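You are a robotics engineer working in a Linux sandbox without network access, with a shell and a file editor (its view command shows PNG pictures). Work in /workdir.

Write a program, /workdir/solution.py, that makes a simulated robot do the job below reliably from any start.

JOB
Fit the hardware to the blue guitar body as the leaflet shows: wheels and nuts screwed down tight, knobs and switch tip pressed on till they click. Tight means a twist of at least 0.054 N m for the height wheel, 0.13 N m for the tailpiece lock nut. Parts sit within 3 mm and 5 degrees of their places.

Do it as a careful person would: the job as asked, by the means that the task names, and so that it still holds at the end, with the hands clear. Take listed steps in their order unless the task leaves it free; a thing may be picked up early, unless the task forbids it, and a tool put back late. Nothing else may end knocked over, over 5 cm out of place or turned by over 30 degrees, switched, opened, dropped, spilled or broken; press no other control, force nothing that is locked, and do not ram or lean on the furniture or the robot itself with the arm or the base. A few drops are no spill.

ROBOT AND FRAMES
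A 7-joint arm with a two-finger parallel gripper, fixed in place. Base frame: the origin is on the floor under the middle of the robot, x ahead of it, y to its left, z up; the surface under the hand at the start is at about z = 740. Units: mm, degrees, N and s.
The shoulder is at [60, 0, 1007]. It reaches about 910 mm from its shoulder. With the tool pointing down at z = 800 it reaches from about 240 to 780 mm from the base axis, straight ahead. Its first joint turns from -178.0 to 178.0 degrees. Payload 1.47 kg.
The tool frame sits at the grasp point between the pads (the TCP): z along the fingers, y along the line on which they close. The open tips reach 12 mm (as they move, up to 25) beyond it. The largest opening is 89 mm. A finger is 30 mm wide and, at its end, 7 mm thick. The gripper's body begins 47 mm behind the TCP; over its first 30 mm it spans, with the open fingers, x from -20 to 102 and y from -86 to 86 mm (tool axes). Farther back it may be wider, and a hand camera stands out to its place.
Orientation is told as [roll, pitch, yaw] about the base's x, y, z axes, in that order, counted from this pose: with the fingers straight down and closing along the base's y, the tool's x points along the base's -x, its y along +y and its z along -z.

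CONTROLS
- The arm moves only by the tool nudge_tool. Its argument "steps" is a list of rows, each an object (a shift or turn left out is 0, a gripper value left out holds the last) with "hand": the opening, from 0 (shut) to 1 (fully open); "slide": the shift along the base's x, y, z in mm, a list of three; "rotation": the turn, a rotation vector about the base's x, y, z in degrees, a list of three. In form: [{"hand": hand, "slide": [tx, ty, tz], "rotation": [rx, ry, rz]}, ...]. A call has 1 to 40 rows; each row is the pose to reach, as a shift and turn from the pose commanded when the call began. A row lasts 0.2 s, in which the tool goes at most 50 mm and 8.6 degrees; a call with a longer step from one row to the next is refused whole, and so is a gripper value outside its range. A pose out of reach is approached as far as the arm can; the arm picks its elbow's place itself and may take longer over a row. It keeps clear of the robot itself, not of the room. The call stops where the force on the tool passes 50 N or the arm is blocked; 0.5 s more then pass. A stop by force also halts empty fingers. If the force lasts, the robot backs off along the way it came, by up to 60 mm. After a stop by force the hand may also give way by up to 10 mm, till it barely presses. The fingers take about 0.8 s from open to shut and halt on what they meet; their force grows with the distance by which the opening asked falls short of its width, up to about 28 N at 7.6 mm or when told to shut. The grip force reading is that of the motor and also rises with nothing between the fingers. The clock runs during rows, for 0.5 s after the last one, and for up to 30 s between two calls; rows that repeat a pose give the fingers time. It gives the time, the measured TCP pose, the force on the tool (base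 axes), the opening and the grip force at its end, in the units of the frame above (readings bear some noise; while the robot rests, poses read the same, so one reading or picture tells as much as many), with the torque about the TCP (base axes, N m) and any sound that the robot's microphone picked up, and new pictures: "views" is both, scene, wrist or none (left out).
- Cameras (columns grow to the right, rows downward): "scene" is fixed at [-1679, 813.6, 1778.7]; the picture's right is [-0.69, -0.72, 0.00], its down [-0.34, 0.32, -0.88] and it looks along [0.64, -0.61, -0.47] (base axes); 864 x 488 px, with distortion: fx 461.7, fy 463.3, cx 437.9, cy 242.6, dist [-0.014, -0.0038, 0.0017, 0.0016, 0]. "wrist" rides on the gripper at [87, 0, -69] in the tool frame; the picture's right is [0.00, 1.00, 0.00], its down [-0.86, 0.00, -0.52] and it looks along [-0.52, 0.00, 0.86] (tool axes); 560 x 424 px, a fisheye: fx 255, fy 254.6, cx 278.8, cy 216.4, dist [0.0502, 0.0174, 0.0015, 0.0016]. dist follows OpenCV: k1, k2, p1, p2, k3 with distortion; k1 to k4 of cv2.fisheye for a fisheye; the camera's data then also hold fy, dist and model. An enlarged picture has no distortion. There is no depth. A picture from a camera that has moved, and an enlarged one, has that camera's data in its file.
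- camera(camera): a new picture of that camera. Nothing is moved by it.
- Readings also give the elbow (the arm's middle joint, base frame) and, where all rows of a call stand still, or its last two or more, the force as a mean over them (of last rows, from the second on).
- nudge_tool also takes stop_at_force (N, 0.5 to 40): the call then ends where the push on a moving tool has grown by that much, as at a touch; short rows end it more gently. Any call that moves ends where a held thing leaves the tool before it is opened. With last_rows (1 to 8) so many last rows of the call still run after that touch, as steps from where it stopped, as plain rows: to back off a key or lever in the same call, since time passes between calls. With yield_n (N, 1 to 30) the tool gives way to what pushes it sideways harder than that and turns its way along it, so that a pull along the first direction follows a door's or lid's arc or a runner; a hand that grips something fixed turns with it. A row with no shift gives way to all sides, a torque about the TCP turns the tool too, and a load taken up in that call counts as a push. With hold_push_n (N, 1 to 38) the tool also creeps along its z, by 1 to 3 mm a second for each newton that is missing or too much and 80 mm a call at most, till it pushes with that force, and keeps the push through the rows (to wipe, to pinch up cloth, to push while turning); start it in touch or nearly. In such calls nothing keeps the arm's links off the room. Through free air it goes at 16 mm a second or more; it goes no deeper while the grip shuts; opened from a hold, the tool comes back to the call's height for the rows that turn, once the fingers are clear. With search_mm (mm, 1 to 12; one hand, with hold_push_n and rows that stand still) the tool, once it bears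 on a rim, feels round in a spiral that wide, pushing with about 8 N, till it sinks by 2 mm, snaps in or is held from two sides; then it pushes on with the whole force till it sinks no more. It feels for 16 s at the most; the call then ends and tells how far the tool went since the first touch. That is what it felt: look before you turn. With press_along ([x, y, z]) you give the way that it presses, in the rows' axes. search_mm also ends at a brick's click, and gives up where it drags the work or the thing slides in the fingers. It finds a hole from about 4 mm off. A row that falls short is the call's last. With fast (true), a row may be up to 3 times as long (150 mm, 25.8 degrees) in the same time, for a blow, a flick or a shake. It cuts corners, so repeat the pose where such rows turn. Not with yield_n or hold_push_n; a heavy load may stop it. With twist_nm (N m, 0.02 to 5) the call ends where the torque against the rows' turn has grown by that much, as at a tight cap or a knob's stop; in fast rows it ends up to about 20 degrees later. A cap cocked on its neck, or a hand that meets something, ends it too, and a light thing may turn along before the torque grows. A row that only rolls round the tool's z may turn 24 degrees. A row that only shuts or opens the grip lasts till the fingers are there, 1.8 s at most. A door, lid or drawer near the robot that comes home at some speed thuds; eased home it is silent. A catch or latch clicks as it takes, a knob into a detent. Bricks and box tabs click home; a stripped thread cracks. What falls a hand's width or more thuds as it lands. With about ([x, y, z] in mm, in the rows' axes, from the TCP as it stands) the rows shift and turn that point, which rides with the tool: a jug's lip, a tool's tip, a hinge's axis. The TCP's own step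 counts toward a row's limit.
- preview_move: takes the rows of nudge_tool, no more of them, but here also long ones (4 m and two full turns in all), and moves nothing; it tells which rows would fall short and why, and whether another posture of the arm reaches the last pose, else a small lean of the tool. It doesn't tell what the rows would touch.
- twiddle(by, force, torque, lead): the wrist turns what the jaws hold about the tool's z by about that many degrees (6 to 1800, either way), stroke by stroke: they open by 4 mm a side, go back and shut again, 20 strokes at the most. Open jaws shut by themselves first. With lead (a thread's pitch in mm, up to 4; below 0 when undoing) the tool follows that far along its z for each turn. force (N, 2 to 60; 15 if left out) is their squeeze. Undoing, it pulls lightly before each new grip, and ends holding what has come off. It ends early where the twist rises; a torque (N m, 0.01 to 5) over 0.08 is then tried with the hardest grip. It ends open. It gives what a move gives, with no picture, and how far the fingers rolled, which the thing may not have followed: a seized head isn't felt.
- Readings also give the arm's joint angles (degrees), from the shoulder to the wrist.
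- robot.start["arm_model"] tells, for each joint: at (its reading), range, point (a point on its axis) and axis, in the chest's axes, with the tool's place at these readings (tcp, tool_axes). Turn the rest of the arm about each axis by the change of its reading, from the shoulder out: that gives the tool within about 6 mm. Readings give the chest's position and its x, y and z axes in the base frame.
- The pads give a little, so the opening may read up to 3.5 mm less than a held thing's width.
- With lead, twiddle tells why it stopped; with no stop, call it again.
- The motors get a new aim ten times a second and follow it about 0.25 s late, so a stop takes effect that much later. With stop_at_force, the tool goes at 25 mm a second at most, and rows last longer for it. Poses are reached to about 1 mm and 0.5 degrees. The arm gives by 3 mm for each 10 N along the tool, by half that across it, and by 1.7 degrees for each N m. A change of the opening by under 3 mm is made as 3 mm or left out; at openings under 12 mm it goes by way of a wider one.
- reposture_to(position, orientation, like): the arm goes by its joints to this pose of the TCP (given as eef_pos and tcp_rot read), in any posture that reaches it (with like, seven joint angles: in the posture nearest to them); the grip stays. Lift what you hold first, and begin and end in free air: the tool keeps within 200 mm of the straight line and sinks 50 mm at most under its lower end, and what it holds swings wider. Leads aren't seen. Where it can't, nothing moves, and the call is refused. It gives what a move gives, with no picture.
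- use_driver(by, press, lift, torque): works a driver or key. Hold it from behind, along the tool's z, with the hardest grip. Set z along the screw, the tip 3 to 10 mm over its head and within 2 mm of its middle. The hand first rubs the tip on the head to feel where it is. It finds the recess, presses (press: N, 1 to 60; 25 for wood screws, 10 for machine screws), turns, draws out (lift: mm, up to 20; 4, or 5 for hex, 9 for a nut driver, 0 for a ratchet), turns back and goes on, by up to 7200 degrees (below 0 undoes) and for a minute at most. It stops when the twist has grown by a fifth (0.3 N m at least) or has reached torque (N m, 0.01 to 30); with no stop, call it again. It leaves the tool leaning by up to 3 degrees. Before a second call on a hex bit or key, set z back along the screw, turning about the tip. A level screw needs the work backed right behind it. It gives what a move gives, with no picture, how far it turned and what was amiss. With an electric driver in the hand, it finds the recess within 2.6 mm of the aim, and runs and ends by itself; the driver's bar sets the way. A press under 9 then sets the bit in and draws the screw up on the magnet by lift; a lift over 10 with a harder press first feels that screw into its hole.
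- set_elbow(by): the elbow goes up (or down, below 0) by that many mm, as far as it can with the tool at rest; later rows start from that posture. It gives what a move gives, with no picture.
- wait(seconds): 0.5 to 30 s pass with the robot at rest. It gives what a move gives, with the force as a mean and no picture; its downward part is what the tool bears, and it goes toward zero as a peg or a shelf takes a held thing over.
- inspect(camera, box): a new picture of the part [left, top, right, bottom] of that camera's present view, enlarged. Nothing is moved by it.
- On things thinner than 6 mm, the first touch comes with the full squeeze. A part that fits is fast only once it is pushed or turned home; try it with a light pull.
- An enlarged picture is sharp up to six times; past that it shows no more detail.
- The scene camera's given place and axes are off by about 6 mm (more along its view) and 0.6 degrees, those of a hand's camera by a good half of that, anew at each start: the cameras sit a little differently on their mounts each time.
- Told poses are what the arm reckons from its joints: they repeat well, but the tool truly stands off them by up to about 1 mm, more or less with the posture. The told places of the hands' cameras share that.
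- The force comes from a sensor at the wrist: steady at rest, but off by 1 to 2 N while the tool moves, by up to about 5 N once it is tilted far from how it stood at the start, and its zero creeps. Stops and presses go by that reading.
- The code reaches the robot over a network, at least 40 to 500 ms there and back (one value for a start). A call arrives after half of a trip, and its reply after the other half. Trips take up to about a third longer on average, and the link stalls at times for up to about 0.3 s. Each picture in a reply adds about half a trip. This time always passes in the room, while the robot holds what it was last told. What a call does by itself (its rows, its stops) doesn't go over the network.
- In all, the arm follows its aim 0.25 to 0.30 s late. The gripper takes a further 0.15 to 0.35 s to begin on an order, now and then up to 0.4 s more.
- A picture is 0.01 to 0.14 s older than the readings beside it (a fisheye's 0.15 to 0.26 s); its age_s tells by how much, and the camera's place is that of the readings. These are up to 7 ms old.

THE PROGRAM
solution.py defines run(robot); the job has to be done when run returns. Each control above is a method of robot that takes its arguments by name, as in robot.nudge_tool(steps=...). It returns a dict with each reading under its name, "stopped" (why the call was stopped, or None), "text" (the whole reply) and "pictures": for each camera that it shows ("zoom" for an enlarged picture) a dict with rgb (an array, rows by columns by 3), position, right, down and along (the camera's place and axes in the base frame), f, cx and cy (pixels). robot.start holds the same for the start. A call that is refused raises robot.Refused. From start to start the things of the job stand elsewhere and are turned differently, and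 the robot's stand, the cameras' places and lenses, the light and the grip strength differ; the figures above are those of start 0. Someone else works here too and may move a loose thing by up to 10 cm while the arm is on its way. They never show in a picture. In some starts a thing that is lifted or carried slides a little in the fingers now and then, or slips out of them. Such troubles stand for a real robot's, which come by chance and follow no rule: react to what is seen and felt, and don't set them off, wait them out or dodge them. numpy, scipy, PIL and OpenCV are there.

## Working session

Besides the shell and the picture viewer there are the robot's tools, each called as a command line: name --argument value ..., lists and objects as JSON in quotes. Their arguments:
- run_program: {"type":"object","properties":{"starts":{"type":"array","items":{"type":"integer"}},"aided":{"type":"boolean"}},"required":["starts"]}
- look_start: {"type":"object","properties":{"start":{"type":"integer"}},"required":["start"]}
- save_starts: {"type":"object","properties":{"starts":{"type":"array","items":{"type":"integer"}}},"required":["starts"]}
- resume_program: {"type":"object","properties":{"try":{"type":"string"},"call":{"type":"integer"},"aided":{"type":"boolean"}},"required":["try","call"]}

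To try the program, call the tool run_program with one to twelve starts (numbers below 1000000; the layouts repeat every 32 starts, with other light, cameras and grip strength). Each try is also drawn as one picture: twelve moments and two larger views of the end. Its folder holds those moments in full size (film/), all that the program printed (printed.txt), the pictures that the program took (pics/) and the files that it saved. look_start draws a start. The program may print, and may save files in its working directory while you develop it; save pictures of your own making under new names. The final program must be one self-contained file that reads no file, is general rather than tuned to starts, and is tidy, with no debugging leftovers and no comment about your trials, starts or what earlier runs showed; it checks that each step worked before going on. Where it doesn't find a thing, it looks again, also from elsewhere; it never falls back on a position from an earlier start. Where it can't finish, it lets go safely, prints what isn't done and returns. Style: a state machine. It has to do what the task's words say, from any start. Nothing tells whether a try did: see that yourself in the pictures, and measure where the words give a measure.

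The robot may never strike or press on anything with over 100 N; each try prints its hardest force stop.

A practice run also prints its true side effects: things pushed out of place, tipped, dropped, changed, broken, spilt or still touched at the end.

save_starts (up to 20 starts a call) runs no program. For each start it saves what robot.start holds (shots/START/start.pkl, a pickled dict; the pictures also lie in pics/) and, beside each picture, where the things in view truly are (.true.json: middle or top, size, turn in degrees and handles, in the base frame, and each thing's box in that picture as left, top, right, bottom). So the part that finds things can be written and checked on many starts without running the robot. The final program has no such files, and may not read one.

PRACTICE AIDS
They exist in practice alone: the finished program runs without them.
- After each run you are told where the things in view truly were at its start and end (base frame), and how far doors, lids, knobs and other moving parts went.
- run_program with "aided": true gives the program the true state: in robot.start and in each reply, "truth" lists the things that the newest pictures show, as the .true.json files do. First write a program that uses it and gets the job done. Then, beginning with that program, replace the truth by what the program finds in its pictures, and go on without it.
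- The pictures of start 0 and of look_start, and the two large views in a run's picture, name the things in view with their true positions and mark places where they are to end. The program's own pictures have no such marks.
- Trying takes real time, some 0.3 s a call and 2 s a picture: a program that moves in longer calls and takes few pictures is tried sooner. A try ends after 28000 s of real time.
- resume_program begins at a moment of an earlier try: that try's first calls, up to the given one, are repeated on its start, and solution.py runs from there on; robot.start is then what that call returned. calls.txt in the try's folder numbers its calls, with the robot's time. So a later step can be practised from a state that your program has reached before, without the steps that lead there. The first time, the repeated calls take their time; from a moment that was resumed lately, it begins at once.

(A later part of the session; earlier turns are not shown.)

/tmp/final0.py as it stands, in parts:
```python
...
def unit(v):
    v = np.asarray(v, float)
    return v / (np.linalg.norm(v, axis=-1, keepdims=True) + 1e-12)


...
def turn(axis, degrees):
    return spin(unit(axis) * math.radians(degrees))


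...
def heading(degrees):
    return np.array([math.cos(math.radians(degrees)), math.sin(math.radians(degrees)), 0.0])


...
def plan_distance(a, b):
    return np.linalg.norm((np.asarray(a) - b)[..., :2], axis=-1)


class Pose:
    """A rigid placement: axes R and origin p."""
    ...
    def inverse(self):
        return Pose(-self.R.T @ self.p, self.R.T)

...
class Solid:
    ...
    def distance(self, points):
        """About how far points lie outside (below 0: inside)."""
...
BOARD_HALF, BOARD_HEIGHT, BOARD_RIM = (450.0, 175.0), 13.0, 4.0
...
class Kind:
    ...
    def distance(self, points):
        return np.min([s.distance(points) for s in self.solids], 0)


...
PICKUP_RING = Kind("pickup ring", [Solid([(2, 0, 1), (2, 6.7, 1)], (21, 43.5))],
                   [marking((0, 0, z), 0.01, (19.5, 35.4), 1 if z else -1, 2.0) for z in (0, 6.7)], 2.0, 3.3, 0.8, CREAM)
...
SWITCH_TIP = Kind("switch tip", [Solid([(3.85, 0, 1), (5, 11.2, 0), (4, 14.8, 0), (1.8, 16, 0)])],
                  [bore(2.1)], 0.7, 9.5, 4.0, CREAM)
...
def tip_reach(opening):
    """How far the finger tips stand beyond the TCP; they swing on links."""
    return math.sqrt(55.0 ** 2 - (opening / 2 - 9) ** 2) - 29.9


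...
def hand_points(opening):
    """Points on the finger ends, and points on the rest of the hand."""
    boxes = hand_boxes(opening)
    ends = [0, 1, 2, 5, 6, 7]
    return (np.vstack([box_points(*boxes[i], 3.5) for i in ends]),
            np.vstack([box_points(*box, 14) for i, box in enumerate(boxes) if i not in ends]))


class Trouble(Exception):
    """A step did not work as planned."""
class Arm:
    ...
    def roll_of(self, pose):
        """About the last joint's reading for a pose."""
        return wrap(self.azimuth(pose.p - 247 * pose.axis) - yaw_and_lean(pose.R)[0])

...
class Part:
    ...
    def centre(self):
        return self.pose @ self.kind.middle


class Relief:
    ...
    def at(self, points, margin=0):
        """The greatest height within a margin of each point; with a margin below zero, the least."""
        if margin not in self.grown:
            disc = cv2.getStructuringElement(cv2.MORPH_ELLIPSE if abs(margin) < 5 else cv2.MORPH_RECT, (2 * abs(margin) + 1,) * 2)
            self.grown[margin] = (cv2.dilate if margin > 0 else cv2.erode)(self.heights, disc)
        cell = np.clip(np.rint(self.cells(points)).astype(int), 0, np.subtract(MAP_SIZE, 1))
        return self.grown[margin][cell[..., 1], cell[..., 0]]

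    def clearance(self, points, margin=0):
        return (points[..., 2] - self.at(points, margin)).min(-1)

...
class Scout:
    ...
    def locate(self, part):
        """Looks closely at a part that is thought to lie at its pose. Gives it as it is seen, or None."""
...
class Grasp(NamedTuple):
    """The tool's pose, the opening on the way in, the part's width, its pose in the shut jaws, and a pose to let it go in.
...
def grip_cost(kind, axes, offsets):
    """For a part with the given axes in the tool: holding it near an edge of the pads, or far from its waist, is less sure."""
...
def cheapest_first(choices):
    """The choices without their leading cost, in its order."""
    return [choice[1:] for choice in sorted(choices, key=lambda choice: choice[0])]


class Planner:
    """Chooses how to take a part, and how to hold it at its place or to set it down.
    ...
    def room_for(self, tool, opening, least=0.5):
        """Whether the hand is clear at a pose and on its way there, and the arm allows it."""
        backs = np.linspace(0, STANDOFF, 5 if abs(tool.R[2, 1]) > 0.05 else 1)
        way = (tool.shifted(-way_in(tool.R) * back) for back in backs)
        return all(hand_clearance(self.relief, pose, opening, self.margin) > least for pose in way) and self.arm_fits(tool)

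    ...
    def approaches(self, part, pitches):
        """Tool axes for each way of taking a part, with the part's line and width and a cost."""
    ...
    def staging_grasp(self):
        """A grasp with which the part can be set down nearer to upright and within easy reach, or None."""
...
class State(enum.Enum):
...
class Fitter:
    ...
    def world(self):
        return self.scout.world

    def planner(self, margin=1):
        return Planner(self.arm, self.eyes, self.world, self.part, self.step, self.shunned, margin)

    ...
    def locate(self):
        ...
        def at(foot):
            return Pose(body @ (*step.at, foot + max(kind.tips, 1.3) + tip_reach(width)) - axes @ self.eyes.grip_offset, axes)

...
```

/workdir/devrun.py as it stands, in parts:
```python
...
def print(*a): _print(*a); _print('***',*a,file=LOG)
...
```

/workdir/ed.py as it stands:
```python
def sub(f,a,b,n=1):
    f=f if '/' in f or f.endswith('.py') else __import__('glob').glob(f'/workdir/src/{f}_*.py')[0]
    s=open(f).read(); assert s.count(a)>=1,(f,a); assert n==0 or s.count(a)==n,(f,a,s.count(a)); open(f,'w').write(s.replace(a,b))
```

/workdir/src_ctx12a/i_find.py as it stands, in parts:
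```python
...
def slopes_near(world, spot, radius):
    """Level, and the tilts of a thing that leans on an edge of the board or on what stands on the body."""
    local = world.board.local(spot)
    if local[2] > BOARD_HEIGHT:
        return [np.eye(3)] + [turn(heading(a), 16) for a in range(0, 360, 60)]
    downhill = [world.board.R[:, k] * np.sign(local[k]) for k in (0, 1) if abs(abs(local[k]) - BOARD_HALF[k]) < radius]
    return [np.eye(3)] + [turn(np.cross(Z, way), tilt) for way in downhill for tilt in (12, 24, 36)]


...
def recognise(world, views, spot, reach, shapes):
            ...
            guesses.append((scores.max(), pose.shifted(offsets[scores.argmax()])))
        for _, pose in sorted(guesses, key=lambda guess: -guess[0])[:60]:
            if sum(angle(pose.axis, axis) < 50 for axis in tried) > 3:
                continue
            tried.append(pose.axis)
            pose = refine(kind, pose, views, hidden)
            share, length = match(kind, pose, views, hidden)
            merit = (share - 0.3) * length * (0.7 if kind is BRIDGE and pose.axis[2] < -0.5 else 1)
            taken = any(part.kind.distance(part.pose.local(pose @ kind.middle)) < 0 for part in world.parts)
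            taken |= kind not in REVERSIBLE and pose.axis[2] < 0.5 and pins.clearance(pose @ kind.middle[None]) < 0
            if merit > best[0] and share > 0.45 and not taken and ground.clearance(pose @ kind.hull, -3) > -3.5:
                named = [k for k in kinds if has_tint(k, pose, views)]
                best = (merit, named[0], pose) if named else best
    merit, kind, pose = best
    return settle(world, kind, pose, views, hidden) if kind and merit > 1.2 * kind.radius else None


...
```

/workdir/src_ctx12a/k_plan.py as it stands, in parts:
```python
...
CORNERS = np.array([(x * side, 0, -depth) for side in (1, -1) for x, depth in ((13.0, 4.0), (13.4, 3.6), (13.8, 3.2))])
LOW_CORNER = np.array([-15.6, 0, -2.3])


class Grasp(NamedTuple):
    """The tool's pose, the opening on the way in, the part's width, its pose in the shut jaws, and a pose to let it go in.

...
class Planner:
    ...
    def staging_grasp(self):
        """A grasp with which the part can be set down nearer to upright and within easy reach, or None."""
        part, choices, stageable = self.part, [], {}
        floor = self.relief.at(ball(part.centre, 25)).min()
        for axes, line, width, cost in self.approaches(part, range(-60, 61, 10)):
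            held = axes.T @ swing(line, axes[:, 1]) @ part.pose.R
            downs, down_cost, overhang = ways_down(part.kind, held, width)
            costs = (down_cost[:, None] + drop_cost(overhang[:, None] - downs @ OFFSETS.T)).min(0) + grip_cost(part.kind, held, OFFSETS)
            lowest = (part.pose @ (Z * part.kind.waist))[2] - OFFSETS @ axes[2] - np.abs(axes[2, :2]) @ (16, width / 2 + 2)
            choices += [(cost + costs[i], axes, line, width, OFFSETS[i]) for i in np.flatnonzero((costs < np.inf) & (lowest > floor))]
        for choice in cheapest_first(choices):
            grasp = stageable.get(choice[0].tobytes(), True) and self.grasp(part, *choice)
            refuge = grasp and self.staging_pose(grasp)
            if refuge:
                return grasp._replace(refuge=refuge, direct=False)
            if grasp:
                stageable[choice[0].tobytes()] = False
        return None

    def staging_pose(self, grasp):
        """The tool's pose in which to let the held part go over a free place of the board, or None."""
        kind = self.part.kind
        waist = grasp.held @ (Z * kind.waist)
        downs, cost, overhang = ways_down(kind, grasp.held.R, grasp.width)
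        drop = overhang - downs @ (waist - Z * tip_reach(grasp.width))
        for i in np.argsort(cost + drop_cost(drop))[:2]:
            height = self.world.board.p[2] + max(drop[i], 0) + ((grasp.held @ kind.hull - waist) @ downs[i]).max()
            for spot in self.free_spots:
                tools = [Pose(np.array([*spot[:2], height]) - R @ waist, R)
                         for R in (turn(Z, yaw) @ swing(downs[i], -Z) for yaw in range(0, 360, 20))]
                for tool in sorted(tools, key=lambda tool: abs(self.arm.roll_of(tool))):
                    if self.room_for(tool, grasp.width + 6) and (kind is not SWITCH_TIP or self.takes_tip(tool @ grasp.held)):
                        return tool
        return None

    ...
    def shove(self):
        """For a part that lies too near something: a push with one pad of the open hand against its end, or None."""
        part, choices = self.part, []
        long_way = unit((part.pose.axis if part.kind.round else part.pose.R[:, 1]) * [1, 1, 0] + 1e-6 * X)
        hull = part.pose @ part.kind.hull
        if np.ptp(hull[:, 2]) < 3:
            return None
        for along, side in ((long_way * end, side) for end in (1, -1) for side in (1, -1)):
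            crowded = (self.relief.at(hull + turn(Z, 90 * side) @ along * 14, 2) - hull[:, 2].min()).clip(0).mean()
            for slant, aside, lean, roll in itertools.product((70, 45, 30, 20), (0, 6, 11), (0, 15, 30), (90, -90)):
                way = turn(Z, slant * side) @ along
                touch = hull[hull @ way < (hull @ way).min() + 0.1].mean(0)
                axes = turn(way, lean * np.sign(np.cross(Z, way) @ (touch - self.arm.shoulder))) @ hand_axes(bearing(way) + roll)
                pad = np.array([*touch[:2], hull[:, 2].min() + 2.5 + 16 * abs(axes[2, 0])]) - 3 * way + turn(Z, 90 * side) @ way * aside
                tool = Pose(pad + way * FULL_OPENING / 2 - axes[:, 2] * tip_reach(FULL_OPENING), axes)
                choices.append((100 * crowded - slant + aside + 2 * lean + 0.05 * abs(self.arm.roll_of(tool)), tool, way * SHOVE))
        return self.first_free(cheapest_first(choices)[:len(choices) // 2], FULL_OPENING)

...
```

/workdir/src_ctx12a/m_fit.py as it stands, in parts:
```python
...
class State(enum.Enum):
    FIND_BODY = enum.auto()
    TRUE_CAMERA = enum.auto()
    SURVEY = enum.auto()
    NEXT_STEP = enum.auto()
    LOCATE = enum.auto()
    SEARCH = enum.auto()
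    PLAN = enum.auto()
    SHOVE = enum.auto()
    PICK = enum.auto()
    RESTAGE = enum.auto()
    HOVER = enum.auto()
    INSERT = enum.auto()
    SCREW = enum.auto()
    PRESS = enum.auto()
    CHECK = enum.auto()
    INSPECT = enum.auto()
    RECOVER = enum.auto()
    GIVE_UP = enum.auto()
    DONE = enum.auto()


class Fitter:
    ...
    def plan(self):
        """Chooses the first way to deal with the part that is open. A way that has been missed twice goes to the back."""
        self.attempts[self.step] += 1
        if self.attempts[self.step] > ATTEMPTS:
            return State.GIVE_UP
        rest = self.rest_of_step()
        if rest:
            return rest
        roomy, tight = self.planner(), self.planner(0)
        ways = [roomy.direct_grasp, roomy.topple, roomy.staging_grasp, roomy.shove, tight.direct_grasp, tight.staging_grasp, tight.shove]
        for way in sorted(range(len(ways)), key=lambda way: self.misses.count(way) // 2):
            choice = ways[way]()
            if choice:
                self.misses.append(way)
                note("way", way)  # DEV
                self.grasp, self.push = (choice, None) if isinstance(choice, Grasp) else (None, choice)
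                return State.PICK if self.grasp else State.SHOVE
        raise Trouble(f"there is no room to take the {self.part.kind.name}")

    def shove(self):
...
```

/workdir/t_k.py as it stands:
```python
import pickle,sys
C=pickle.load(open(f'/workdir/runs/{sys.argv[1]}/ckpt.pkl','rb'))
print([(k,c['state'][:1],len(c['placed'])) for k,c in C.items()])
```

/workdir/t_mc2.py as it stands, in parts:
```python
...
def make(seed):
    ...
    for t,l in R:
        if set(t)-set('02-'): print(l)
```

resume_program --try "045_start51" --call 151 --aided true

```text
start 51: the program ran to its end; ended at 592 s after 57 calls; force stops 0; side effects: none; picture: runs/047_start51/film.png
truly, at the start (base frame, mm): gold humbucker middle [611.0, 429.0, 766.0], turned -154.0 degrees; pickup ring middle [486.0, 390.0, 764.0], turned -90.0 degrees; black humbucker middle [492.0, 236.0, 766.0], turned 113.0 degrees; pickup ring middle [486.0, 310.0, 764.0], turned -90.0 degrees; saddle bridge middle [386.0, 421.0, 760.0], turned -153.0 degrees; tailpiece middle [325.0, 324.0, 758.0], turned -17.0 degrees; tailpiece spacer middle [418.0, -290.0, 765.0], turned -90.0 degrees; tailpiece spacer middle [418.0, -345.0, 765.0], turned -90.0 degrees; switch ring middle [386.0, -415.0, 762.0], turned -90.0 degrees; height wheel middle [361.0, -290.0, 764.0], turned -90.0 degrees; height wheel middle [361.0, -345.0, 764.0], turned -90.0 degrees; amber speed knob middle [526.0, -325.0, 760.0], turned 43.0 degrees; amber speed knob middle [672.0, -203.0, 753.0], turned 106.0 degrees; black speed knob middle [593.0, -309.0, 760.0], turned -36.0 degrees; black speed knob middle [638.0, -345.0, 760.0], turned -97.0 degrees; switch tip middle [508.0, -402.0, 758.0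], turned 129.0 degrees
truly, at the end (base frame, mm): gold humbucker middle [611.0, 429.0, 766.0], turned -154.0 degrees; pickup ring middle [486.0, 390.0, 764.0], turned -90.0 degrees; black humbucker middle [492.0, 236.0, 766.0], turned 113.0 degrees; pickup ring middle [486.0, 310.0, 764.0], turned -90.0 degrees; saddle bridge middle [386.0, 421.0, 760.0], turned -153.0 degrees; tailpiece middle [325.0, 324.0, 758.0], turned -17.0 degrees; switch ring middle [386.0, -415.0, 762.0], turned -90.0 degrees; amber speed knob middle [526.0, -325.0, 760.0], turned 43.0 degrees; amber speed knob middle [672.0, -203.0, 753.0], turned 106.0 degrees; black speed knob middle [593.0, -309.0, 760.0], turned -36.0 degrees; black speed knob middle [638.0, -345.0, 760.0], turned -97.0 degrees; switch tip middle [508.0, -402.0, 758.0], turned 129.0 degrees; flannel middle [765.0, 284.0, 760.0], its own corners [[760.0, 386.0, 741.0], [699.0, 276.0, 742.0], [770.0, 160.0, 754.0], [835.0, 380.0, 741.0]], 30% lying open; body work board middle [486.0, -15.0, 752.0], turned -90.0 degrees
lock nut ([241.6, -8.1, 4.4], 0, 7.0) short 2.6 [0.4 0.3 0.1] [1.8 0.4 2.5] [  0.1 -18.8   0.1] ([241.6, -9.1, 4.4], 0, 7.0)
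lock nut ([261.6, 57.9, 4.4], 0, -34.0) short 3.0 [0.2 0.1 0.5] [0.4 0.3 0.1] [-0.1 20.  -7.4] ([262.6, 66.9, 7.4], 90, -90.0)
black knob ([295.6, 106.9, 6.4], 0, -36.0) short 3.2 [0.4 0.2 0.6] [0.  1.6 3.2] [20.2  -0.2   0.21] ([295.6, 106.9, 6.4], 0, -36.0)
tailpiece ([-337.4, -161.1, 4.2], 0, -17.0) short 2.5 [ 0.7 -0.1  0.3] [-1.5 -0.1  3.8] [ 0.1 19.6 -0. ] ([-337.4, -161.1, 4.2], 0, -17.0)
black humbucker ([-249.4, 5.9, 12.2], 0, 113.0) short 3.4 [0.6 0.3 0.4] [-2.8 -0.4  5.5] [-0.5 19.4 -0.1] ([-249.4, 5.9, 12.2], 0, 113.0)
bridge ([-434.4, -100.1, 6.2], 0, -153.0) short 2.8 [0.3 0.4 0.3] [-0.1  2.5  4.5] [17.5   0.2   0.01] ([-434.4, -100.1, 6.2], 0, -153.0)
```

```bash
cd /workdir && for s in 50 266 258; do echo "== $s"; ./lg2 045_start$s 520 | grep -B3 -A2 -F '***' | grep -v "^--" | cut -c1-520; done
```

```text
== 50
[747 2119s] PICK switch tip | bg [ 0.21 -0.64 0. ] 0.90 47.60 | short 1.69 -0.81 ground -0.85 True | gripped 9.60 of 10.00 F [-1.7 -0.2 -1.9] lean 55.00 moved [-0.1 -0.2 -0.1] |
[755 2144s] HOVER switch tip | in hand [0. 0.21 0.04] 0.74 free [-0.14 0.26 0.05] 0.47 | place [0.41 0.68 0.11] 0.69 307.00 | poke (0, 0) off [-0.3 0.09] touch 21.43 [-1.3 0.5 -0.7] push 21.50 [-0.1 0.1 1.1] | poke (-1.1, 0) off [-1.4 0.07] touch 20.42 [ 0.1 -0.4 -0.3] push 19.31 [1.5 1.6 1.3] | lowered 17.81 room 8.00 [ 0.5 1.1 -2.3] |
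[773 2178s] PRESS switch tip | press touch 8.70 |
[778 2193s] CHECK switch tip | check 0.12 3 check 0.13 3*** The switch tip does not sit at its place |
[805 2228s] SEARCH switch tip | plan [-60.5 88.3 48.8] T89 | way 2 |
[822 2271s] PICK switch tip | bg [-0.01 -0.34 0. ] 0.90 55.30 | short 1.80 -0.70 ground -0.07 True | gripped 9.60 of 10.00 F [-0.9 0.4 -1.1] lean 0.00 moved [ 0.1 -0.1 0. ] |
== 266
[803 2327s] PICK switch tip | bg [-0.28 -0.85 0. ] 0.90 49.00 | short 1.49 -1.01 ground -1.03 True | gripped 9.60 of 10.00 F [-0.4 -1.8 -1.5] lean 55.00 moved [0. 0.1 0. ] |
[809 2349s] HOVER switch tip | in hand [-0. -0.06 -0.05] 0.72 free [-0.43 -0.09 0. ] 0.43 | place [ 0.75 0.06 -0.92] 0.66 303.00 | poke (0, 0) off [-0.12 0.33] touch 22.31 [-1.1 0.5 1.5] push 22.21 [-1.6 0.4 6.4] | poke (-1.1, 0) off [-1.55 0.16] touch 20.07 [-1.5 0.5 1.8] push 19.13 [-0.1 -0.2 4.1] | lowered 19.37 room 8.00 [-1. 0.1 2.5] |
[828 2390s] PRESS switch tip | press touch 8.50 |
[833 2404s] CHECK switch tip | check 0.09 3 check 0.14 3*** The switch tip does not sit at its place |
[860 2444s] SEARCH switch tip | plan [-88.6 65.4 48.9] T89 | way 2 |
[879 2490s] PICK switch tip | bg [ 0.14 -0.32 0. ] 0.89 49.00 | short 1.63 -0.87 ground -0.38 True | gripped 17.70 of 16.00 F [ 0.5 -0.5 0.4] lean 10.00 moved [0. 0. 0.2] |
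== 258
[630 1984s] PICK amber knob | bg [-0.46 -0.21 0. ] 0.96 186.16 | short 0.55 0.55 gripped 23.60 of 25.00 F [ 1.1 -1.8 1. ] lean 20.00 moved [ 0.4 -0.2 -1.1] |
[636 2003s] RESTAGE amber knob | set down short 0.94 lean 12.00 T 8.20 [-225.96 -5.87 31.62] | plan [-224.7 -9.9 7.1] T0 true [-0.3 -0.9 -0.1] 0 | way 0 |
[648 2032s] PICK amber knob | bg [-0.09 -0.6 0. ] 0.95 177.84 | short 0.70 -0.30 gripped 24.00 of 25.00 F [ 1.1 -1.5 1. ] lean 0.00 moved [ 0. -0.1 0. ] |
[655 2049s] HOVER amber knob | in hand [1.22 0.26 0. ] 0.93 free [0.94 0.25 0.34] -0.23 true [0.7 0.3 0.7] 0 | place [ 0.01 -0.1 0. ] 0.78 54.00 | !! 658 stopped in row 5: the held thing left the tool |*** Trouble in INSERT: the arm did not get where it was sent (stopped in row 5: the held thing left the tool) |
[658 2058s] RECOVER amber knob | plan [121.9 -76.4 54.6] T0 true [-0.9 -0.6 -0.7] 0 | seat [ 0.22 -0.17 0.96] 0.00 0 |
[665 2070s] PRESS amber knob | press touch 3.61 | !! 668 heard: snap | press 20 2.51 [ 0.5 -1.9 1.8] 1 |
```

```bash
cd /workdir && cat > e9.py <<'E'
from ed import sub
sub('i','''    """Level, and the tilts of a thing that leans on an edge of the board or on what stands on the body."""
    local = world.board.local(spot)
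    if local[2] > BOARD_HEIGHT:
        return [np.eye(3)] + [turn(heading(a), 16) for a in range(0, 360, 60)]
    downhill = [world.board.R[:, k] * np.sign(local[k]) for k in (0, 1) if abs(abs(local[k]) - BOARD_HALF[k]) < radius]
    return [np.eye(3)] + [turn(np.cross(Z, way), tilt) for way in downhill for tilt in (12, 24, 36)]
''','''    """Level, and the tilts of a thing that leans on an edge of the board or the body, or on what stands on them."""
    local, relief = world.board.local(spot), world.relief()
    tilts = [(world.board.R[:, k] * np.sign(local[k]), tilt)
             for k in (0, 1) if abs(abs(local[k]) - BOARD_HALF[k]) < radius for tilt in (12, 24, 36)]
    for way in map(heading, range(0, 360, 45)):
        rise = relief.at(spot - way * np.arange(5, radius, 3)[:, None], 3).max(initial=0) - relief.at(spot + way * radius)
        tilts += [(way, tilt) for tilt, least in ((16, 6), (35, 30), (55, 30)) if rise > least]
    return [np.eye(3)] + [turn(np.cross(Z, way), tilt) for way, tilt in tilts]
''')
sub('i','''            taken = any(part.kind.distance(part.pose.local(pose @ kind.middle)) < 0 for part in world.parts)
''','''            others = [part for part in world.parts if kind is not PICKUP_RING or part.kind is kind]
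            taken = any(part.kind.distance(part.pose.local(pose @ kind.middle)) < 0 for part in others)
''')
sub('k','''    def staging_pose(self, grasp):''','''    def wall_grasp(self):
        """For a pickup ring that is hemmed in: a grasp on one of its walls, to set it down elsewhere; or None."""
        part, choices = self.part, []
        for (x, y), width, slides in RING_WALLS if part.kind is PICKUP_RING else ():
            line = part.pose.R @ unit((x, y, 0))
            for jaws, slide, up in itertools.product((line, -line), slides, (0.8, 2.2)):
                axes = np.column_stack([np.cross(part.pose.axis, jaws), jaws, -part.pose.axis])
                tool = Pose(part.pose @ (x, y, up) + axes @ (X * slide - Z * tip_reach(width) - self.eyes.grip_offset), axes)
                failed = sum(np.linalg.norm(tool.p - other.p) < 20 for other in self.shunned)
                choices.append((abs(slide) + 10 * (up - width) + 0.1 * abs(self.arm.roll_of(tool)) + 100 * failed, tool, width))
        for tool, width in cheapest_first(choices):
            grasp = Grasp(tool, width + 9, width, tool.inverse() @ part.pose, tool, False)
            refuge = self.room_for(tool, grasp.opening) and self.staging_pose(grasp)
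            if refuge:
                return grasp._replace(refuge=refuge)
        return None

    def staging_pose(self, grasp):''')
sub('k','''LOW_CORNER = np.array([-15.6, 0, -2.3])
''','''LOW_CORNER = np.array([-15.6, 0, -2.3])

# A pickup ring's walls: middle, thickness, and how far along them the fingers may sit.
RING_WALLS = [wall for side in (1, -1) for wall in (((0, 40.45 * side), 10.1, (0,)), ((21.25 * side, 0), 3.5, (0, 15, -15)))]
''')
sub('k','self.approaches(part, range(-60, 61, 10))','self.approaches(part, [*range(-60, 61, 10), -5, 5])')
sub('k','itertools.product((70, 45, 30, 20), (0, 6, 11), (0, 15, 30), (90, -90))','itertools.product((70, 45, 30, 20, 5), (0, 6, 11), (0, 6, 15, 30), (90, -90))')
sub('m','''        ways = [roomy.direct_grasp, roomy.topple, roomy.staging_grasp, roomy.shove, tight.direct_grasp, tight.staging_grasp, tight.shove]
''','''        ways = [roomy.direct_grasp, roomy.topple, roomy.staging_grasp, roomy.wall_grasp, roomy.shove,
                tight.direct_grasp, tight.staging_grasp, tight.wall_grasp, tight.shove]
''')
sub('m','''        raise Trouble(f"there is no room to take the {self.part.kind.name}")
''','''        return State.MAKE_ROOM

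    def make_room(self):
        """Takes the nearest loose part away from one that the hand cannot get at."""
        target = self.part
        others = [part for part in self.world.parts if part is not target and not part.fitted and part.kind is not SWITCH_TIP]
        for part in sorted(others, key=lambda part: plan_distance(part.centre, target.centre)):
            if plan_distance(part.centre, target.centre) < part.kind.radius + target.kind.radius + 60:
                self.part = self.scout.locate(part)
                self.grasp = self.part and self.planner().staging_grasp()
                if self.grasp:
                    self.misses.append(None)
                    return State.PICK
        self.part = target
        raise Trouble(f"there is no room to take the {target.kind.name}")
''')
sub('m','''    SHOVE = enum.auto()
''','''    MAKE_ROOM = enum.auto()
    SHOVE = enum.auto()
''')
E
./py e9.py && sed -i 's/for j,f in enumerate(\[A.direct_grasp.*$/for j,f in enumerate([A.direct_grasp,A.topple,A.staging_grasp,A.wall_grasp,A.shove,B.direct_grasp,B.staging_grasp,B.wall_grasp,B.shove]):/' t_mc2.py t_mc.py && sed -i "s/set('02-')/set('023-')/" t_mc2.py && export OMP_NUM_THREADS=1 OPENBLAS_NUM_THREADS=1; time timeout 500 ./py t_mc2.py 0 400
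```

```text
Counter({'0': 223, '2-0': 81, '2-2-0': 50, '3-0': 31, 'FAIL': 8, '4-2-2-0': 1, '2-1': 1, '2-2-2-0': 1, '6-0': 1, '4-4-2-0': 1, '5': 1, '1': 1})
24 L6 bridge side moved5.0 [-187.   31.    6.] yaw-18 r488: PUSH4 [  1. -30.] lean0 |2 pick10 cz-0.0 w13/22 put6 T84 |2 pick10 cz0.2 w86/89 put60 T30 D0 4s
30 L1 tailpiece side moved1.0 [ 32. -17.  53.] yaw168 r527: |2 pick0 cz0.0 w11/20 put6 T84 PUSH1 [-18. -13.] lean0 1s
67 L12 lock nut up moved9.0 [234.   6.   6.] yaw5 r485: FAIL 5s
74 L3 switch ring up moved53.0 [80. 60. 45.] yaw64 r495: FAIL 1s
171 L12 spacer side moved8.0 [262. -47.   7.] yaw15 r464: |6 pick50 cz0.0 w13/24 put12 T28 D0 4s
173 L13 spacer side moved0.0 [218. -74.   7.] yaw-79 r508: FAIL 6s
233 L1 spacer up moved1.0 [214. -49.   4.] yaw175 r528: FAIL 3s
238 L10 lock nut up moved2.0 [ 196. -115.    6.] yaw163 r350: PUSH4 [15. 26.] lean15 PUSH4 [15. 26.] lean15 |2 pick5 cz0.0 w17/26 put0 T5 D0 7s
286 L4 lock nut up moved0.0 [215.  63.   6.] yaw164 r626: FAIL 5s
288 L3 amber knob up moved0.0 [ 96. -72.  51.] yaw150 r371: D5 4s
328 L4 switch ring up moved19.0 [75. 54. 45.] yaw52 r566: FAIL 1s
346 L8 tailpiece side moved0.0 [-216.  -78.    9.] yaw-80 r439: PUSH1 [22.  4.] lean0 0s
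350 L5 switch ring up moved13.0 [73. 57. 45.] yaw-33 r500: FAIL 1s
382 L0 tailpiece up moved2.0 [-167.  -20.    6.] yaw71 r465: FAIL 3s
real	2m16.708s
user	4m25.811s
sys	0m1.623s
```

```bash
cd /workdir && for d in runs/045_* runs/038_*; do ./lg2 ${d#runs/} 700 | grep -A1 "HOVER switch tip" | grep -v "^--" | sed 's/^\[[0-9 s]*\] //; s/switch tip | //; s/free \[[^]]*\] [-0-9.]*//; s/!! [0-9]* //' | tr '\n' ' ' | cut -c1-420; echo; done
```

```text
HOVER in hand [-0. -0.05 -0.47] 0.78  | place [ 0.96 -0.03 -1.23] 0.70 314.00 | poke (0, 0) off [ 0.29 -0.25] touch 22.19 [ 1.2 -2.6 1.7] push 21.96 [ 0.6 -3.2 2.6] | poke (-1.1, 0) off [-0.84 -0.64] touch 21.13 [ 2.1 -2.3 0.9] push 20.59 [ 4.5 -1.4 3.1] push 17.96 [ 1.3 -3.7 4.7] | lowered 17.52 room 6.50 [ 1.4 -2.9 0.7] | PRESS press touch 17.64 | press 20 15.54 [-3.9 -9.3 19.1] 0 | heard: snap | press 29 11.24 [ -

HOVER in hand [-0. -0.05 -0.22] 0.79  | place [ 0.67 -0.27 -0.42] 0.72 317.60 | poke (0, 0) off [-0.17 0.04] touch 21.64 [0.3 0.9 1.2] push 19.79 [ 0.3 -2.5 3.6] push 17.35 [-1.4 -1.6 5. ] | lowered 16.91 room 6.00 [-0.9 -1. 2.4] | PRESS press touch 17.19 | heard: snap | press 20 11.49 [-4.1 -4.9 15.2] 1 | 

HOVER in hand [-0. 0.13 -0.05] 0.68  | place [ 0.42 0.32 -0.89] 0.69 319.00 | poke (0, 0) off [-0.34 -0.11] touch 22.23 [-0.5 -0.3 1.1] push 20.16 [ 0. -3.2 3.3] push 18.10 [-1.4 -2.6 3.2] | lowered 17.39 room 7.00 [-0.3 -1.1 0.1] | PRESS press touch 17.14 | heard: snap | press 20 15.05 [-0.3 -0.2 0.6] 1 | 

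HOVER in hand [-0. -0.06 -0.05] 0.72  | place [ 0.75 0.06 -0.92] 0.66 303.00 | poke (0, 0) off [-0.12 0.33] touch 22.31 [-1.1 0.5 1.5] push 22.21 [-1.6 0.4 6.4] | poke (-1.1, 0) off [-1.55 0.16] touch 20.07 [-1.5 0.5 1.8] push 19.13 [-0.1 -0.2 4.1] | lowered 19.37 room 8.00 [-1. 0.1 2.5] | PRESS press touch 8.50 | HOVER in hand [ 0. -0.13 0.53] 0.68  | place [ 0.75 -0. -0.77] 0.63 304.00 | poke (0, 0) off [ 0.55 -0.3

HOVER in hand [-0. -0.04 -0.13] 0.79  | place [ 0.37 -0.48 -0.43] 0.68 316.60 | poke (0, 0) off [ 0.36 -0.07] touch 20.01 [ 0.5 0.9 -0.6] push 18.89 [-0.5 0.1 1.1] | lowered 17.49 room 7.50 [ 0.8 0.6 -1.3] | PRESS press touch 17.26 | heard: snap | press 20 11.26 [-5.8 0. 16.3] 1 | 

HOVER in hand [-0. -0.02 0.03] 0.82  | place [ 0.35 0.14 -0.43] 0.64 322.10 | poke (0, 0) off [-0.21 0.26] touch 22.19 [-0.6 0.2 1.5] push 22.17 [-0.2 0.1 7.3] | poke (-1.1, 0) off [-1.47 0.46] touch 20.52 [-0.8 0.3 1.9] push 18.93 [-3. -0.5 5.4] | lowered 17.23 room 7.50 [-0.6 0.5 0.5] | PRESS press touch 17.09 | heard: snap | press 20 11.59 [-0.8 0.1 2.2] 1 | 

HOVER stopped in row 5: the held thing left the tool |*** Trouble in HOVER: the arm did not get where it was sent (stopped in row 5: the held thing left the tool) | RECOVER switch tip | HOVER in hand [0. 0.1 0.74] 0.59  | place [ 0.36 -0.55 -0.27] 0.62 307.00 | poke (0, 0) off [ 0.42 -0.24] touch 20.27 [-1.4 1.2 4.4] push 17.74 [-4. 1. 6.5] | lowered 17.50 room 6.50 [-2.2 1.2 2.3] | PRESS press touch 17.14 | heard: s

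HOVER stopped in row 10: the held thing left the tool |*** Trouble in HOVER: the arm did not get where it was sent (stopped in row 10: the held thing left the tool) | RECOVER switch tip | HOVER in hand [-0. -0.05 0.15] 0.72  | place [ 0.7 0.28 -0.56] 0.70 302.60 | poke (0, 0) off [0.66 0.7 ] touch 20.13 [-0.4 -0.7 4.6] push 17.33 [-0.4 0.3 4. ] | lowered 17.29 room 6.00 [-0.5 0.3 1.7] | PRESS press touch 16.89 | hear

HOVER in hand [0. 0.21 0.04] 0.74  | place [0.41 0.68 0.11] 0.69 307.00 | poke (0, 0) off [-0.3 0.09] touch 21.43 [-1.3 0.5 -0.7] push 21.50 [-0.1 0.1 1.1] | poke (-1.1, 0) off [-1.4 0.07] touch 20.42 [ 0.1 -0.4 -0.3] push 19.31 [1.5 1.6 1.3] | lowered 17.81 room 8.00 [ 0.5 1.1 -2.3] | PRESS press touch 8.70 | HOVER in hand [ 0. -0.09 0.25] 0.72  | place [ 0.8 0.14 -0.78] 0.70 321.00 | poke (0, 0) off [0.39 0.21] tou


HOVER in hand [-0. 0.14 -0.53] 0.79  | place [-0.09 -0.17 -0.1 ] 0.68 301.00 | poke (0, 0) off [-0.25 0.08] touch 21.95 [0.9 0. 0.9] push 22.07 [0.3 0. 0.7] | poke (-1.1, 0) off [-0.4 0.09] touch 21.45 [ 0.4 -0.4 0.8] push 19.97 [-2.7 -1.3 2.9] push 17.29 [-2. -0.2 3.9] | lowered 17.29 room 3.50 [ 0.6 -0.2 0.8] | PRESS press touch 17.55 | press 20 16.25 [-0.8 -0.8 3.3] 0 | heard: snap | press 29 11.45 [-7.7 -2.9 21.7

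HOVER in hand [-0. 0.12 -0.54] 0.67  | place [0.03 0.5 0.16] 0.74 302.00 | poke (0, 0) off [0.31 0.21] touch 19.79 [-0.4 0.7 2.1] push 19.03 [1.8 2.6 2.3] | lowered 17.90 room 8.00 [ 2.1 3.2 -0.5] | PRESS press touch 17.96 | press 20 15.36 [-3.9 -4.3 14.1] 0 | heard: snap | press 29 10.86 [-7. -8.6 28.1] 1 | 

HOVER in hand [-3.21 0.29 -0.09] 0.78  | RESTAGE set down short 0.60 lean 0.00 T 33.80 [317.07 59.21 28.76] | plan [322.6 42.3 4.7] T89 | way 0 | HOVER in hand [ 0. -0.26 -0.51] 0.67  | place [-0.26 -0.22 0.08] 0.67 322.00 | poke (0, 0) off [0.58 0.08] touch 22.28 [ 0.1 -0.1 1.5] push 20.24 [1. 0.6 3.4] push 17.37 [ 0.5 -0.3 3.9] | lowered 17.33 room 6.00 [0.8 1. 1.7] | PRESS press touch 16.93 | heard: snap | press 2

HOVER in hand [-0. 0.04 -0.75] 0.76  true [-0.8 0.2 -0.9] 0 | place [-0.18 0.51 0.51] 0.68 301.10 | poke (0, 0) off [0.32 0.38] touch 20.88 [-0.1 -0.2 -0.5] push 19.52 [1.4 1.8 1. ] push 18.56 [ 0.5 -1. 3.8] | lowered 17.28 room 7.50 [0.4 0.7 0.3] | PRESS press touch 17.30 | heard: snap | press 20 11.70 [-0.6 -0.9 0.9] 1 | 

HOVER in hand [-0. 0.07 0.06] 0.55  | place [0.3 0.46 0.01] 0.63 303.60 | poke (0, 0) off [ 0.43 -0.38] touch 19.63 [-0.4 -0.4 2.8] push 17.37 [-2.1 0.5 2.7] | lowered 17.03 room 6.00 [-0.6 -0.7 0.5] | PRESS press touch 17.02 | heard: snap | press 20 11.12 [-4.5 -0.5 16.1] 1 | 

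HOVER in hand [-0. -0.08 -0.83] 0.68  | place [ 0.34 -0.3 -0.01] 0.73 320.60 | poke (0, 0) off [-0.58 -0.31] touch 21.61 [ 1.9 1. -1.2] push 19.75 [1.8 2.3 1.7] push 18.95 [2.1 1.7 2.7] | lowered 17.75 room 7.50 [ 2.6 1.9 -0.9] | PRESS press touch 17.38 | heard: snap | press 20 10.98 [-0.6 -1.4 11.6] 1 | 

HOVER in hand [ 0. 0.01 -0.11] 0.81  | place [ 0.32 0.64 -0.62] 0.68 321.60 | poke (0, 0) off [ 0.26 -0.49] touch 22.05 [ 0.6 -0.1 0.9] push 20.39 [ 2. -2.7 2.5] push 17.97 [-0.8 -3.8 4.8] | lowered 17.68 room 6.50 [ 0.7 -0.2 -0.3] | PRESS press touch 17.28 | heard: snap | press 20 11.18 [-2. -6. 13.8] 1 | 

HOVER in hand [0. 0.04 0.24] 0.83  | place [ 0.8 -0.03 -0.71] 0.66 316.60 | poke (0, 0) off [ 0.41 -0.23] touch 22.08 [-0.5 0.9 0.5] push 21.75 [-0.6 0.6 0.1] | poke (1.1, 0) off [2.47 1.25] touch 21.68 [-0.5 0.8 0.5] push 21.52 [1.6 1. 5.1] | poke (-1.1, 0) off [-1.44 0.56] touch 19.58 [-0.3 0.6 0.8] push 19.05 [ 1. -1.7 3. ] | lowered 17.79 room 8.00 [ 0.6 0.2 -1.4] | PRESS press touch 7.47 | HOVER in hand [ 0. -0.

HOVER in hand [-0. -0.24 0.36] 0.72  | place [ 0.44 0.12 -0.65] 0.60 322.30 | poke (0, 0) off [ 0.73 -0.05] touch 21.80 [-0.7 -1.4 0.4] push 19.98 [-2. 0.9 3. ] push 17.48 [-2.5 0.2 3.8] | lowered 17.44 room 5.00 [-0.9 0.2 1.1] | PRESS press touch 17.17 | heard: snap | press 20 11.17 [-2.6 -5.2 15.8] 1 | 

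HOVER in hand [-0. -0.12 0.07] 0.73  | place [ 0.41 -0.16 -0.44] 0.63 303.00 | poke (0, 0) off [0.25 0.17] touch 22.09 [ 0.5 -0.2 1.5] push 21.76 [ 0.6 -0.5 0.7] | poke (1.1, 0) off [1.81 0.38] touch 21.73 [ 0.8 -0.5 1.2] push 21.73 [ 0.7 -0.1 1.2] | poke (-1.1, 0) off [-0.26 0.2 ] touch 19.59 [ 0.6 -0.3 1.6] push 19.37 [ 0.3 -1.3 3.9] | lowered 16.89 room 8.00 [ 0.3 -0.4 0.2] | PRESS press touch 17.09 | heard: snap 

HOVER in hand [-0. 0.13 -0.59] 0.80  | place [ 0.36 0.29 -0.05] 0.68 301.60 | poke (0, 0) off [-0.03 -0.33] touch 21.96 [ 0.3 -0.3 0.3] push 21.81 [ 2. -0.5 5.6] | poke (1.1, 0) off [-1.46 0.25] touch 20.93 [-1.7 -1.6 1.6] push 19.53 [ 1.6 -3.5 3.2] push 17.97 [-4.3 -4.8 5.4] | lowered 17.35 room 6.50 [-0.6 -2.7 0.7] | PRESS press touch 17.50 | heard: snap | press 20 11.40 [-4.7 -3.1 14.3] 1 | 

HOVER in hand [ 0. -0.05 -0.63] 0.75  | place [ 0.25 -0.03 -0. ] 0.66 322.10 | poke (0, 0) off [-0.2 0.15] touch 21.90 [1.5 0. 1.1] push 21.81 [2.3 0.7 2.4] | poke (1.1, 0) off [1.99 0.4 ] touch 21.56 [1.1 0. 0.6] push 21.62 [ 1.5 -0.9 5.9] | poke (-1.1, 0) off [-1.02 -0.12] touch 19.05 [3.3 0.7 3.6] | lowered 18.05 room 8.00 [ 2.5 0.5 -1.3] | PRESS press touch 20.60 | press 20 6.30 [0.5 0.1 0.5] 0 | press 29 6.00 [-


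HOVER switch tip |*** Trouble in HOVER: the arm did not get where it was sent (None) | RECOVER switch tip | HOVER in hand [-0. -0.15 0.37] 0.77  | place [ 0.62 -0.05 -0.78] 0.66 325.00 | poke (0, 0) off [-0.43 -0.29] touch 22.31 [-0.7 0.4 0.1] push 19.74 [-2.3 1.9 2.4] push 17.98 [-0.6 1.5 2.5] | lowered 17.68 room 6.50 [-0.4 0.8 0. ] | PRESS press touch 17.40 | heard: snap | press 20 11.41 [-7.1 1. 14.2] 1 | 
```

```bash
cd /workdir && cat > t_d.py <<'E'
from t_mc2 import *
for s in (286,233,382):
    n,w,arm,eyes,k,st,p,mode,gap=make(s)
    print(s,k.name,w.board.local(p.centre).round(),[(q.kind.name,w.board.local(q.centre).round()[:2].tolist()) for q in w.parts if q is not p and plan_distance(q.centre,p.centre)<100])
    P=Planner(arm,eyes,w,p,st,[],0); hull=p.pose@k.hull
    print(' wall gap',[m for m in range(8) if P.relief.at(hull,m).max()>p.centre[2]+10][:1])
    if k.round:
      for lean in (0,3,5,8,10,15):
       for cam in (1,-1):
        jaws=w.board.R[:,1]*cam; fingers=turn(w.board.R[:,1],lean)@-Z; axes=np.column_stack([np.cross(jaws,fingers),jaws,fingers])
        out=[]
        for x in (11.5,13,14,17):
          off=np.array([x*np.sign(-axes[:,0]@w.board.R[:,0]),0,0]); waist=p.pose@(Z*k.waist)
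          best=None
          for depth in (-6,-2,.5,1.4,2,3,4,5):
            o=off-Z*depth; tool=Pose(waist-axes@(o+Z*tip_reach(2*k.half[0])),axes); e,r=hand_points(round(2*k.half[0]+5))
            c=(P.relief.clearance(tool@e,0),P.relief.clearance(tool@r,3)-1.5); g=grip_cost(k,axes.T@p.pose.R,o[None])[0]
            if min(c)>0.3: best=(depth,round(g,0))
          out.append(best)
        print('  ',lean,cam,out)
E
./py t_d.py
```

```text
286 lock nut [215.  63.   6.] [('black knob', [239.0, 48.0])]
 wall gap [2]
   0 1 [None, None, None, None]
   0 -1 [None, None, None, None]
   3 1 [None, None, None, None]
   3 -1 [None, None, None, None]
   5 1 [None, None, None, None]
   5 -1 [None, None, None, None]
   8 1 [None, None, None, None]
   8 -1 [None, None, None, None]
   10 1 [None, None, None, None]
   10 -1 [None, None, None, None]
   15 1 [None, None, None, None]
   15 -1 [None, None, None, None]
233 spacer [214. -49.   4.] [('height wheel', [275.0, -125.0])]
 wall gap [1]
   0 1 [None, None, None, (3, np.float64(inf))]
   0 -1 [None, None, None, (3, np.float64(inf))]
   3 1 [(-6, np.float64(inf)), (-6, np.float64(inf)), (-6, np.float64(inf)), (1.4, np.float64(inf))]
   3 -1 [(-6, np.float64(inf)), (-6, np.float64(inf)), (-6, np.float64(inf)), (1.4, np.float64(inf))]
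   5 1 [(-6, np.float64(inf)), (-6, np.float64(inf)), (0.5, np.float64(inf)), (0.5, np.float64(inf))]
   5 -1 [(-6, np.float64(inf)), (-6, np.float64(inf)), (0.5, np.float64(inf)), (0.5, np.float64(inf))]
   8 1 [(-2, np.float64(inf)), (-2, np.float64(inf)), (-2, np.float64(inf)), (-2, np.float64(inf))]
   8 -1 [(-2, np.float64(inf)), (-2, np.float64(inf)), (-2, np.float64(inf)), (-2, np.float64(inf))]
   10 1 [(-2, np.float64(inf)), (-2, np.float64(inf)), (-2, np.float64(inf)), (-6, np.float64(inf))]
   10 -1 [(-2, np.float64(inf)), (-2, np.float64(inf)), (-2, np.float64(inf)), (-6, np.float64(inf))]
   15 1 [(-6, np.float64(inf)), (-6, np.float64(inf)), (-6, np.float64(inf)), (-6, np.float64(inf))]
   15 -1 [(-6, np.float64(inf)), (-6, np.float64(inf)), (-6, np.float64(inf)), (-6, np.float64(inf))]
382 tailpiece [-167.  -20.    6.] []
 wall gap [1]
```

```bash
cd /workdir && awk '$1>=809 && $1<=830' runs/045_start266/trace.txt | cut -c1-230; ./py t_k.py 045_start266
```

```text
809 2348.9 PICK switch tip nudge_tool (13, None, [-0.1, 0.0, 32.0], [0.0, 0.0, 0.0]) 12 -> [515.4, -418.3, 811.7] [0.2, 54.9, -127.5] F [-0.3, -1.6, -1.7] w 9.6 j [-65, 58, 9, 67, 43, 83, -127] 
810 2358.0 HOVER switch tip nudge_tool (40, None, [65.6, 499.8, 102.7], [-40.1, 69.3, -26.6]) -> [581.0, 81.5, 913.9] [-7.1, -23.9, -161.8] F [-1.1, 0.6, 0.6] w 9.6 j [3, 36, 7, 75, -1, 94, -7] 
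811 2360.1 HOVER switch tip nudge_tool (7, None, [9.3, 70.1, 12.5], [-8.5, 7.9, -3.1]) -> [589.9, 151.6, 926.8] [0.2, -33.8, -168.2] F [-1.3, 0.7, 1.1] w 9.6 j [13, 60, 6, 32, -2, 122, 5] 
813 2362.7 HOVER switch tip nudge_tool (7, None, [0.1, -0.1, -75.0], [0.0, 0.0, -0.0]) -> [590.6, 151.1, 851.9] [0.2, -33.7, -168.3] F [-1.1, 0.6, 1.0] w 9.6 j [12, 57, 6, 49, -2, 107, 5] 
815 2365.0 INSERT switch tip nudge_tool (5, None, [0.9, -9.1, 0.0], [0.0, 0.0, -25.0]) -> [591.2, 141.8, 852.4] [-0.1, -33.9, 166.9] F [-1.1, 0.7, 0.7] w 9.6 j [6, 52, 5, 60, 9, 100, 23] 
816 2367.6 INSERT switch tip nudge_tool (9, None, [0.0, 0.1, -13.4], [0.0, 0.0, 0.0]) 3 -> [591.8, 142.1, 839.2] [-0.1, -33.9, 166.9] F [-1.3, 0.4, 1.8] w 9.6 j [6, 52, 5, 60, 9, 99, 22] 
817 2369.2 INSERT switch tip nudge_tool (7, None, [-0.1, 0.0, -3.1], [0.0, 0.0, 0.0]) 3 -> [591.8, 142.1, 839.2] [-0.1, -33.9, 166.9] F [-1.1, 0.5, 1.5] w 9.6 j [6, 52, 5, 60, 9, 99, 22] stopped in row 4: the force on the tool cha
818 2372.0 INSERT switch tip nudge_tool (8, None, [-3.5, 17.5, -3.0], [-0.0, -0.0, 50.0]) 8 -> [588.6, 159.7, 839.1] [0.0, -33.9, -145.6] F [-1.6, 0.4, 6.4] w 9.6 j [17, 56, 7, 54, -13, 104, -11] stopped in row 8: the force on the
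819 2373.2 INSERT switch tip nudge_tool (2, None, [0.5, 0.1, 2.0], [-0.0, 0.0, -0.0]) -> [589.5, 159.2, 839.1] [0.1, -34.1, -146.3] F [-1.3, 0.5, 3.8] w 9.6 j [17, 57, 7, 52, -12, 104, -11] 
820 2374.3 INSERT switch tip nudge_tool (2, None, [-0.9, 0.5, 2.0], [0.0, -0.0, 0.1]) -> [588.1, 159.0, 839.9] [0.0, -34.0, -146.4] F [-0.9, 0.5, 0.9] w 9.6 j [17, 56, 7, 53, -12, 104, -11] 
821 2375.5 INSERT switch tip nudge_tool (2, None, [0.5, 0.7, 1.2], [0.1, -0.1, 0.8]) -> [589.4, 160.1, 841.5] [0.3, -33.6, -145.8] F [-1.1, 0.8, 1.0] w 9.6 j [17, 56, 7, 54, -13, 104, -11] 
822 2377.9 INSERT switch tip nudge_tool (8, None, [0.9, -17.7, 0.0], [-0.0, -0.1, -47.6]) -> [589.8, 142.4, 842.1] [0.1, -33.7, 166.9] F [-1.5, 0.6, 0.8] w 9.6 j [7, 52, 4, 61, 9, 98, 22] 
823 2379.0 INSERT switch tip nudge_tool (2, None, [0.1, -0.0, -3.0], [0.0, 0.0, 0.0]) 3 -> [590.2, 142.3, 838.7] [0.1, -33.8, 167.0] F [-0.8, 0.7, 1.1] w 9.6 j [7, 52, 4, 61, 9, 98, 22] 
824 2381.2 INSERT switch tip nudge_tool (7, None, [0.0, 0.0, -3.0], [0.0, 0.0, 0.0]) 3 -> [590.3, 142.3, 837.0] [0.1, -33.8, 167.0] F [-1.5, 0.5, 1.8] w 9.6 j [7, 52, 4, 61, 9, 98, 22] stopped in row 7: the force on the tool chang
825 2383.3 INSERT switch tip nudge_tool (7, None, [-3.7, 17.7, -2.6], [0.0, 0.0, 50.0]) 8 -> [586.6, 159.7, 836.1] [-0.2, -33.7, -142.8] F [-0.1, -0.2, 4.1] w 9.6 j [17, 55, 7, 56, -14, 102, -13] 
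826 2384.5 INSERT switch tip nudge_tool (4, None, [-0.0, 0.0, -5.0], [0.0, 0.0, 0.0]) 2.0 -> [586.7, 159.6, 836.3] [-0.3, -33.8, -142.9] F [-1.0, 0.1, 2.5] w 9.6 j [17, 55, 7, 56, -14, 102, -13] stopped in row 2: the force on the 
827 2386.2 INSERT switch tip nudge_tool (3, 0.16310461192350956, [0.0, 0.0, 0.0], [0.0, 0.0, 0.0]) -> [586.0, 160.3, 836.2] [0.0, -33.6, -143.1] F [-1.1, 0.7, 0.9] w 14.3 j [18, 54, 7, 57, -14, 102, -13] 
828 2389.6 INSERT switch tip nudge_tool (13, None, [0.0, 0.0, 32.0], [0.0, 0.0, 0.0]) 12 -> [586.2, 160.2, 868.2] [0.0, -33.6, -143.1] F [-1.1, 0.5, 0.4] w 14.3 j [18, 53, 7, 54, -13, 106, -13] 
829 2390.8 PRESS switch tip nudge_tool (2, None, [0.0, 0.0, 0.4], [-0.0, 0.0, -0.0]) -> [586.1, 160.1, 868.0] [0.0, -33.6, -143.1] F [-1.1, 0.5, 0.5] w 14.3 j [18, 53, 7, 54, -13, 106, -13] 
830 2394.4 PRESS switch tip nudge_tool (12, 0.0, [-15.8, -12.9, 1.1], [18.6, -28.1, -6.7]) -> [570.3, 148.0, 869.8] [0.2, 0.1, -150.2] F [0.2, -0.3, 0.1] w 0.0 j [7, 18, 10, 111, -4, 51, -11] 
[(40, 'S', 0), (163, 'N', 0), (195, 'N', 1), (226, 'N', 2), (270, 'N', 3), (317, 'N', 4), (340, 'N', 5), (383, 'N', 6), (424, 'N', 7), (468, 'N', 8), (491, 'N', 9), (541, 'N', 10), (572, 'N', 11), (601, 'N', 12), (629, 'N', 13), (680, 'N', 14), (708, 'N', 15), (776, 'N', 16), (803, 'N', 17), (935, 'N', 18), (942, 'N', 18), (950, 'N', 18), (960, 'N', 18), (967, 'N', 18)]
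```

save_starts --starts '[266]'

```text
shots/266: start.pkl, pics/000_scene.true.json, pics/000_wrist.true.json
```

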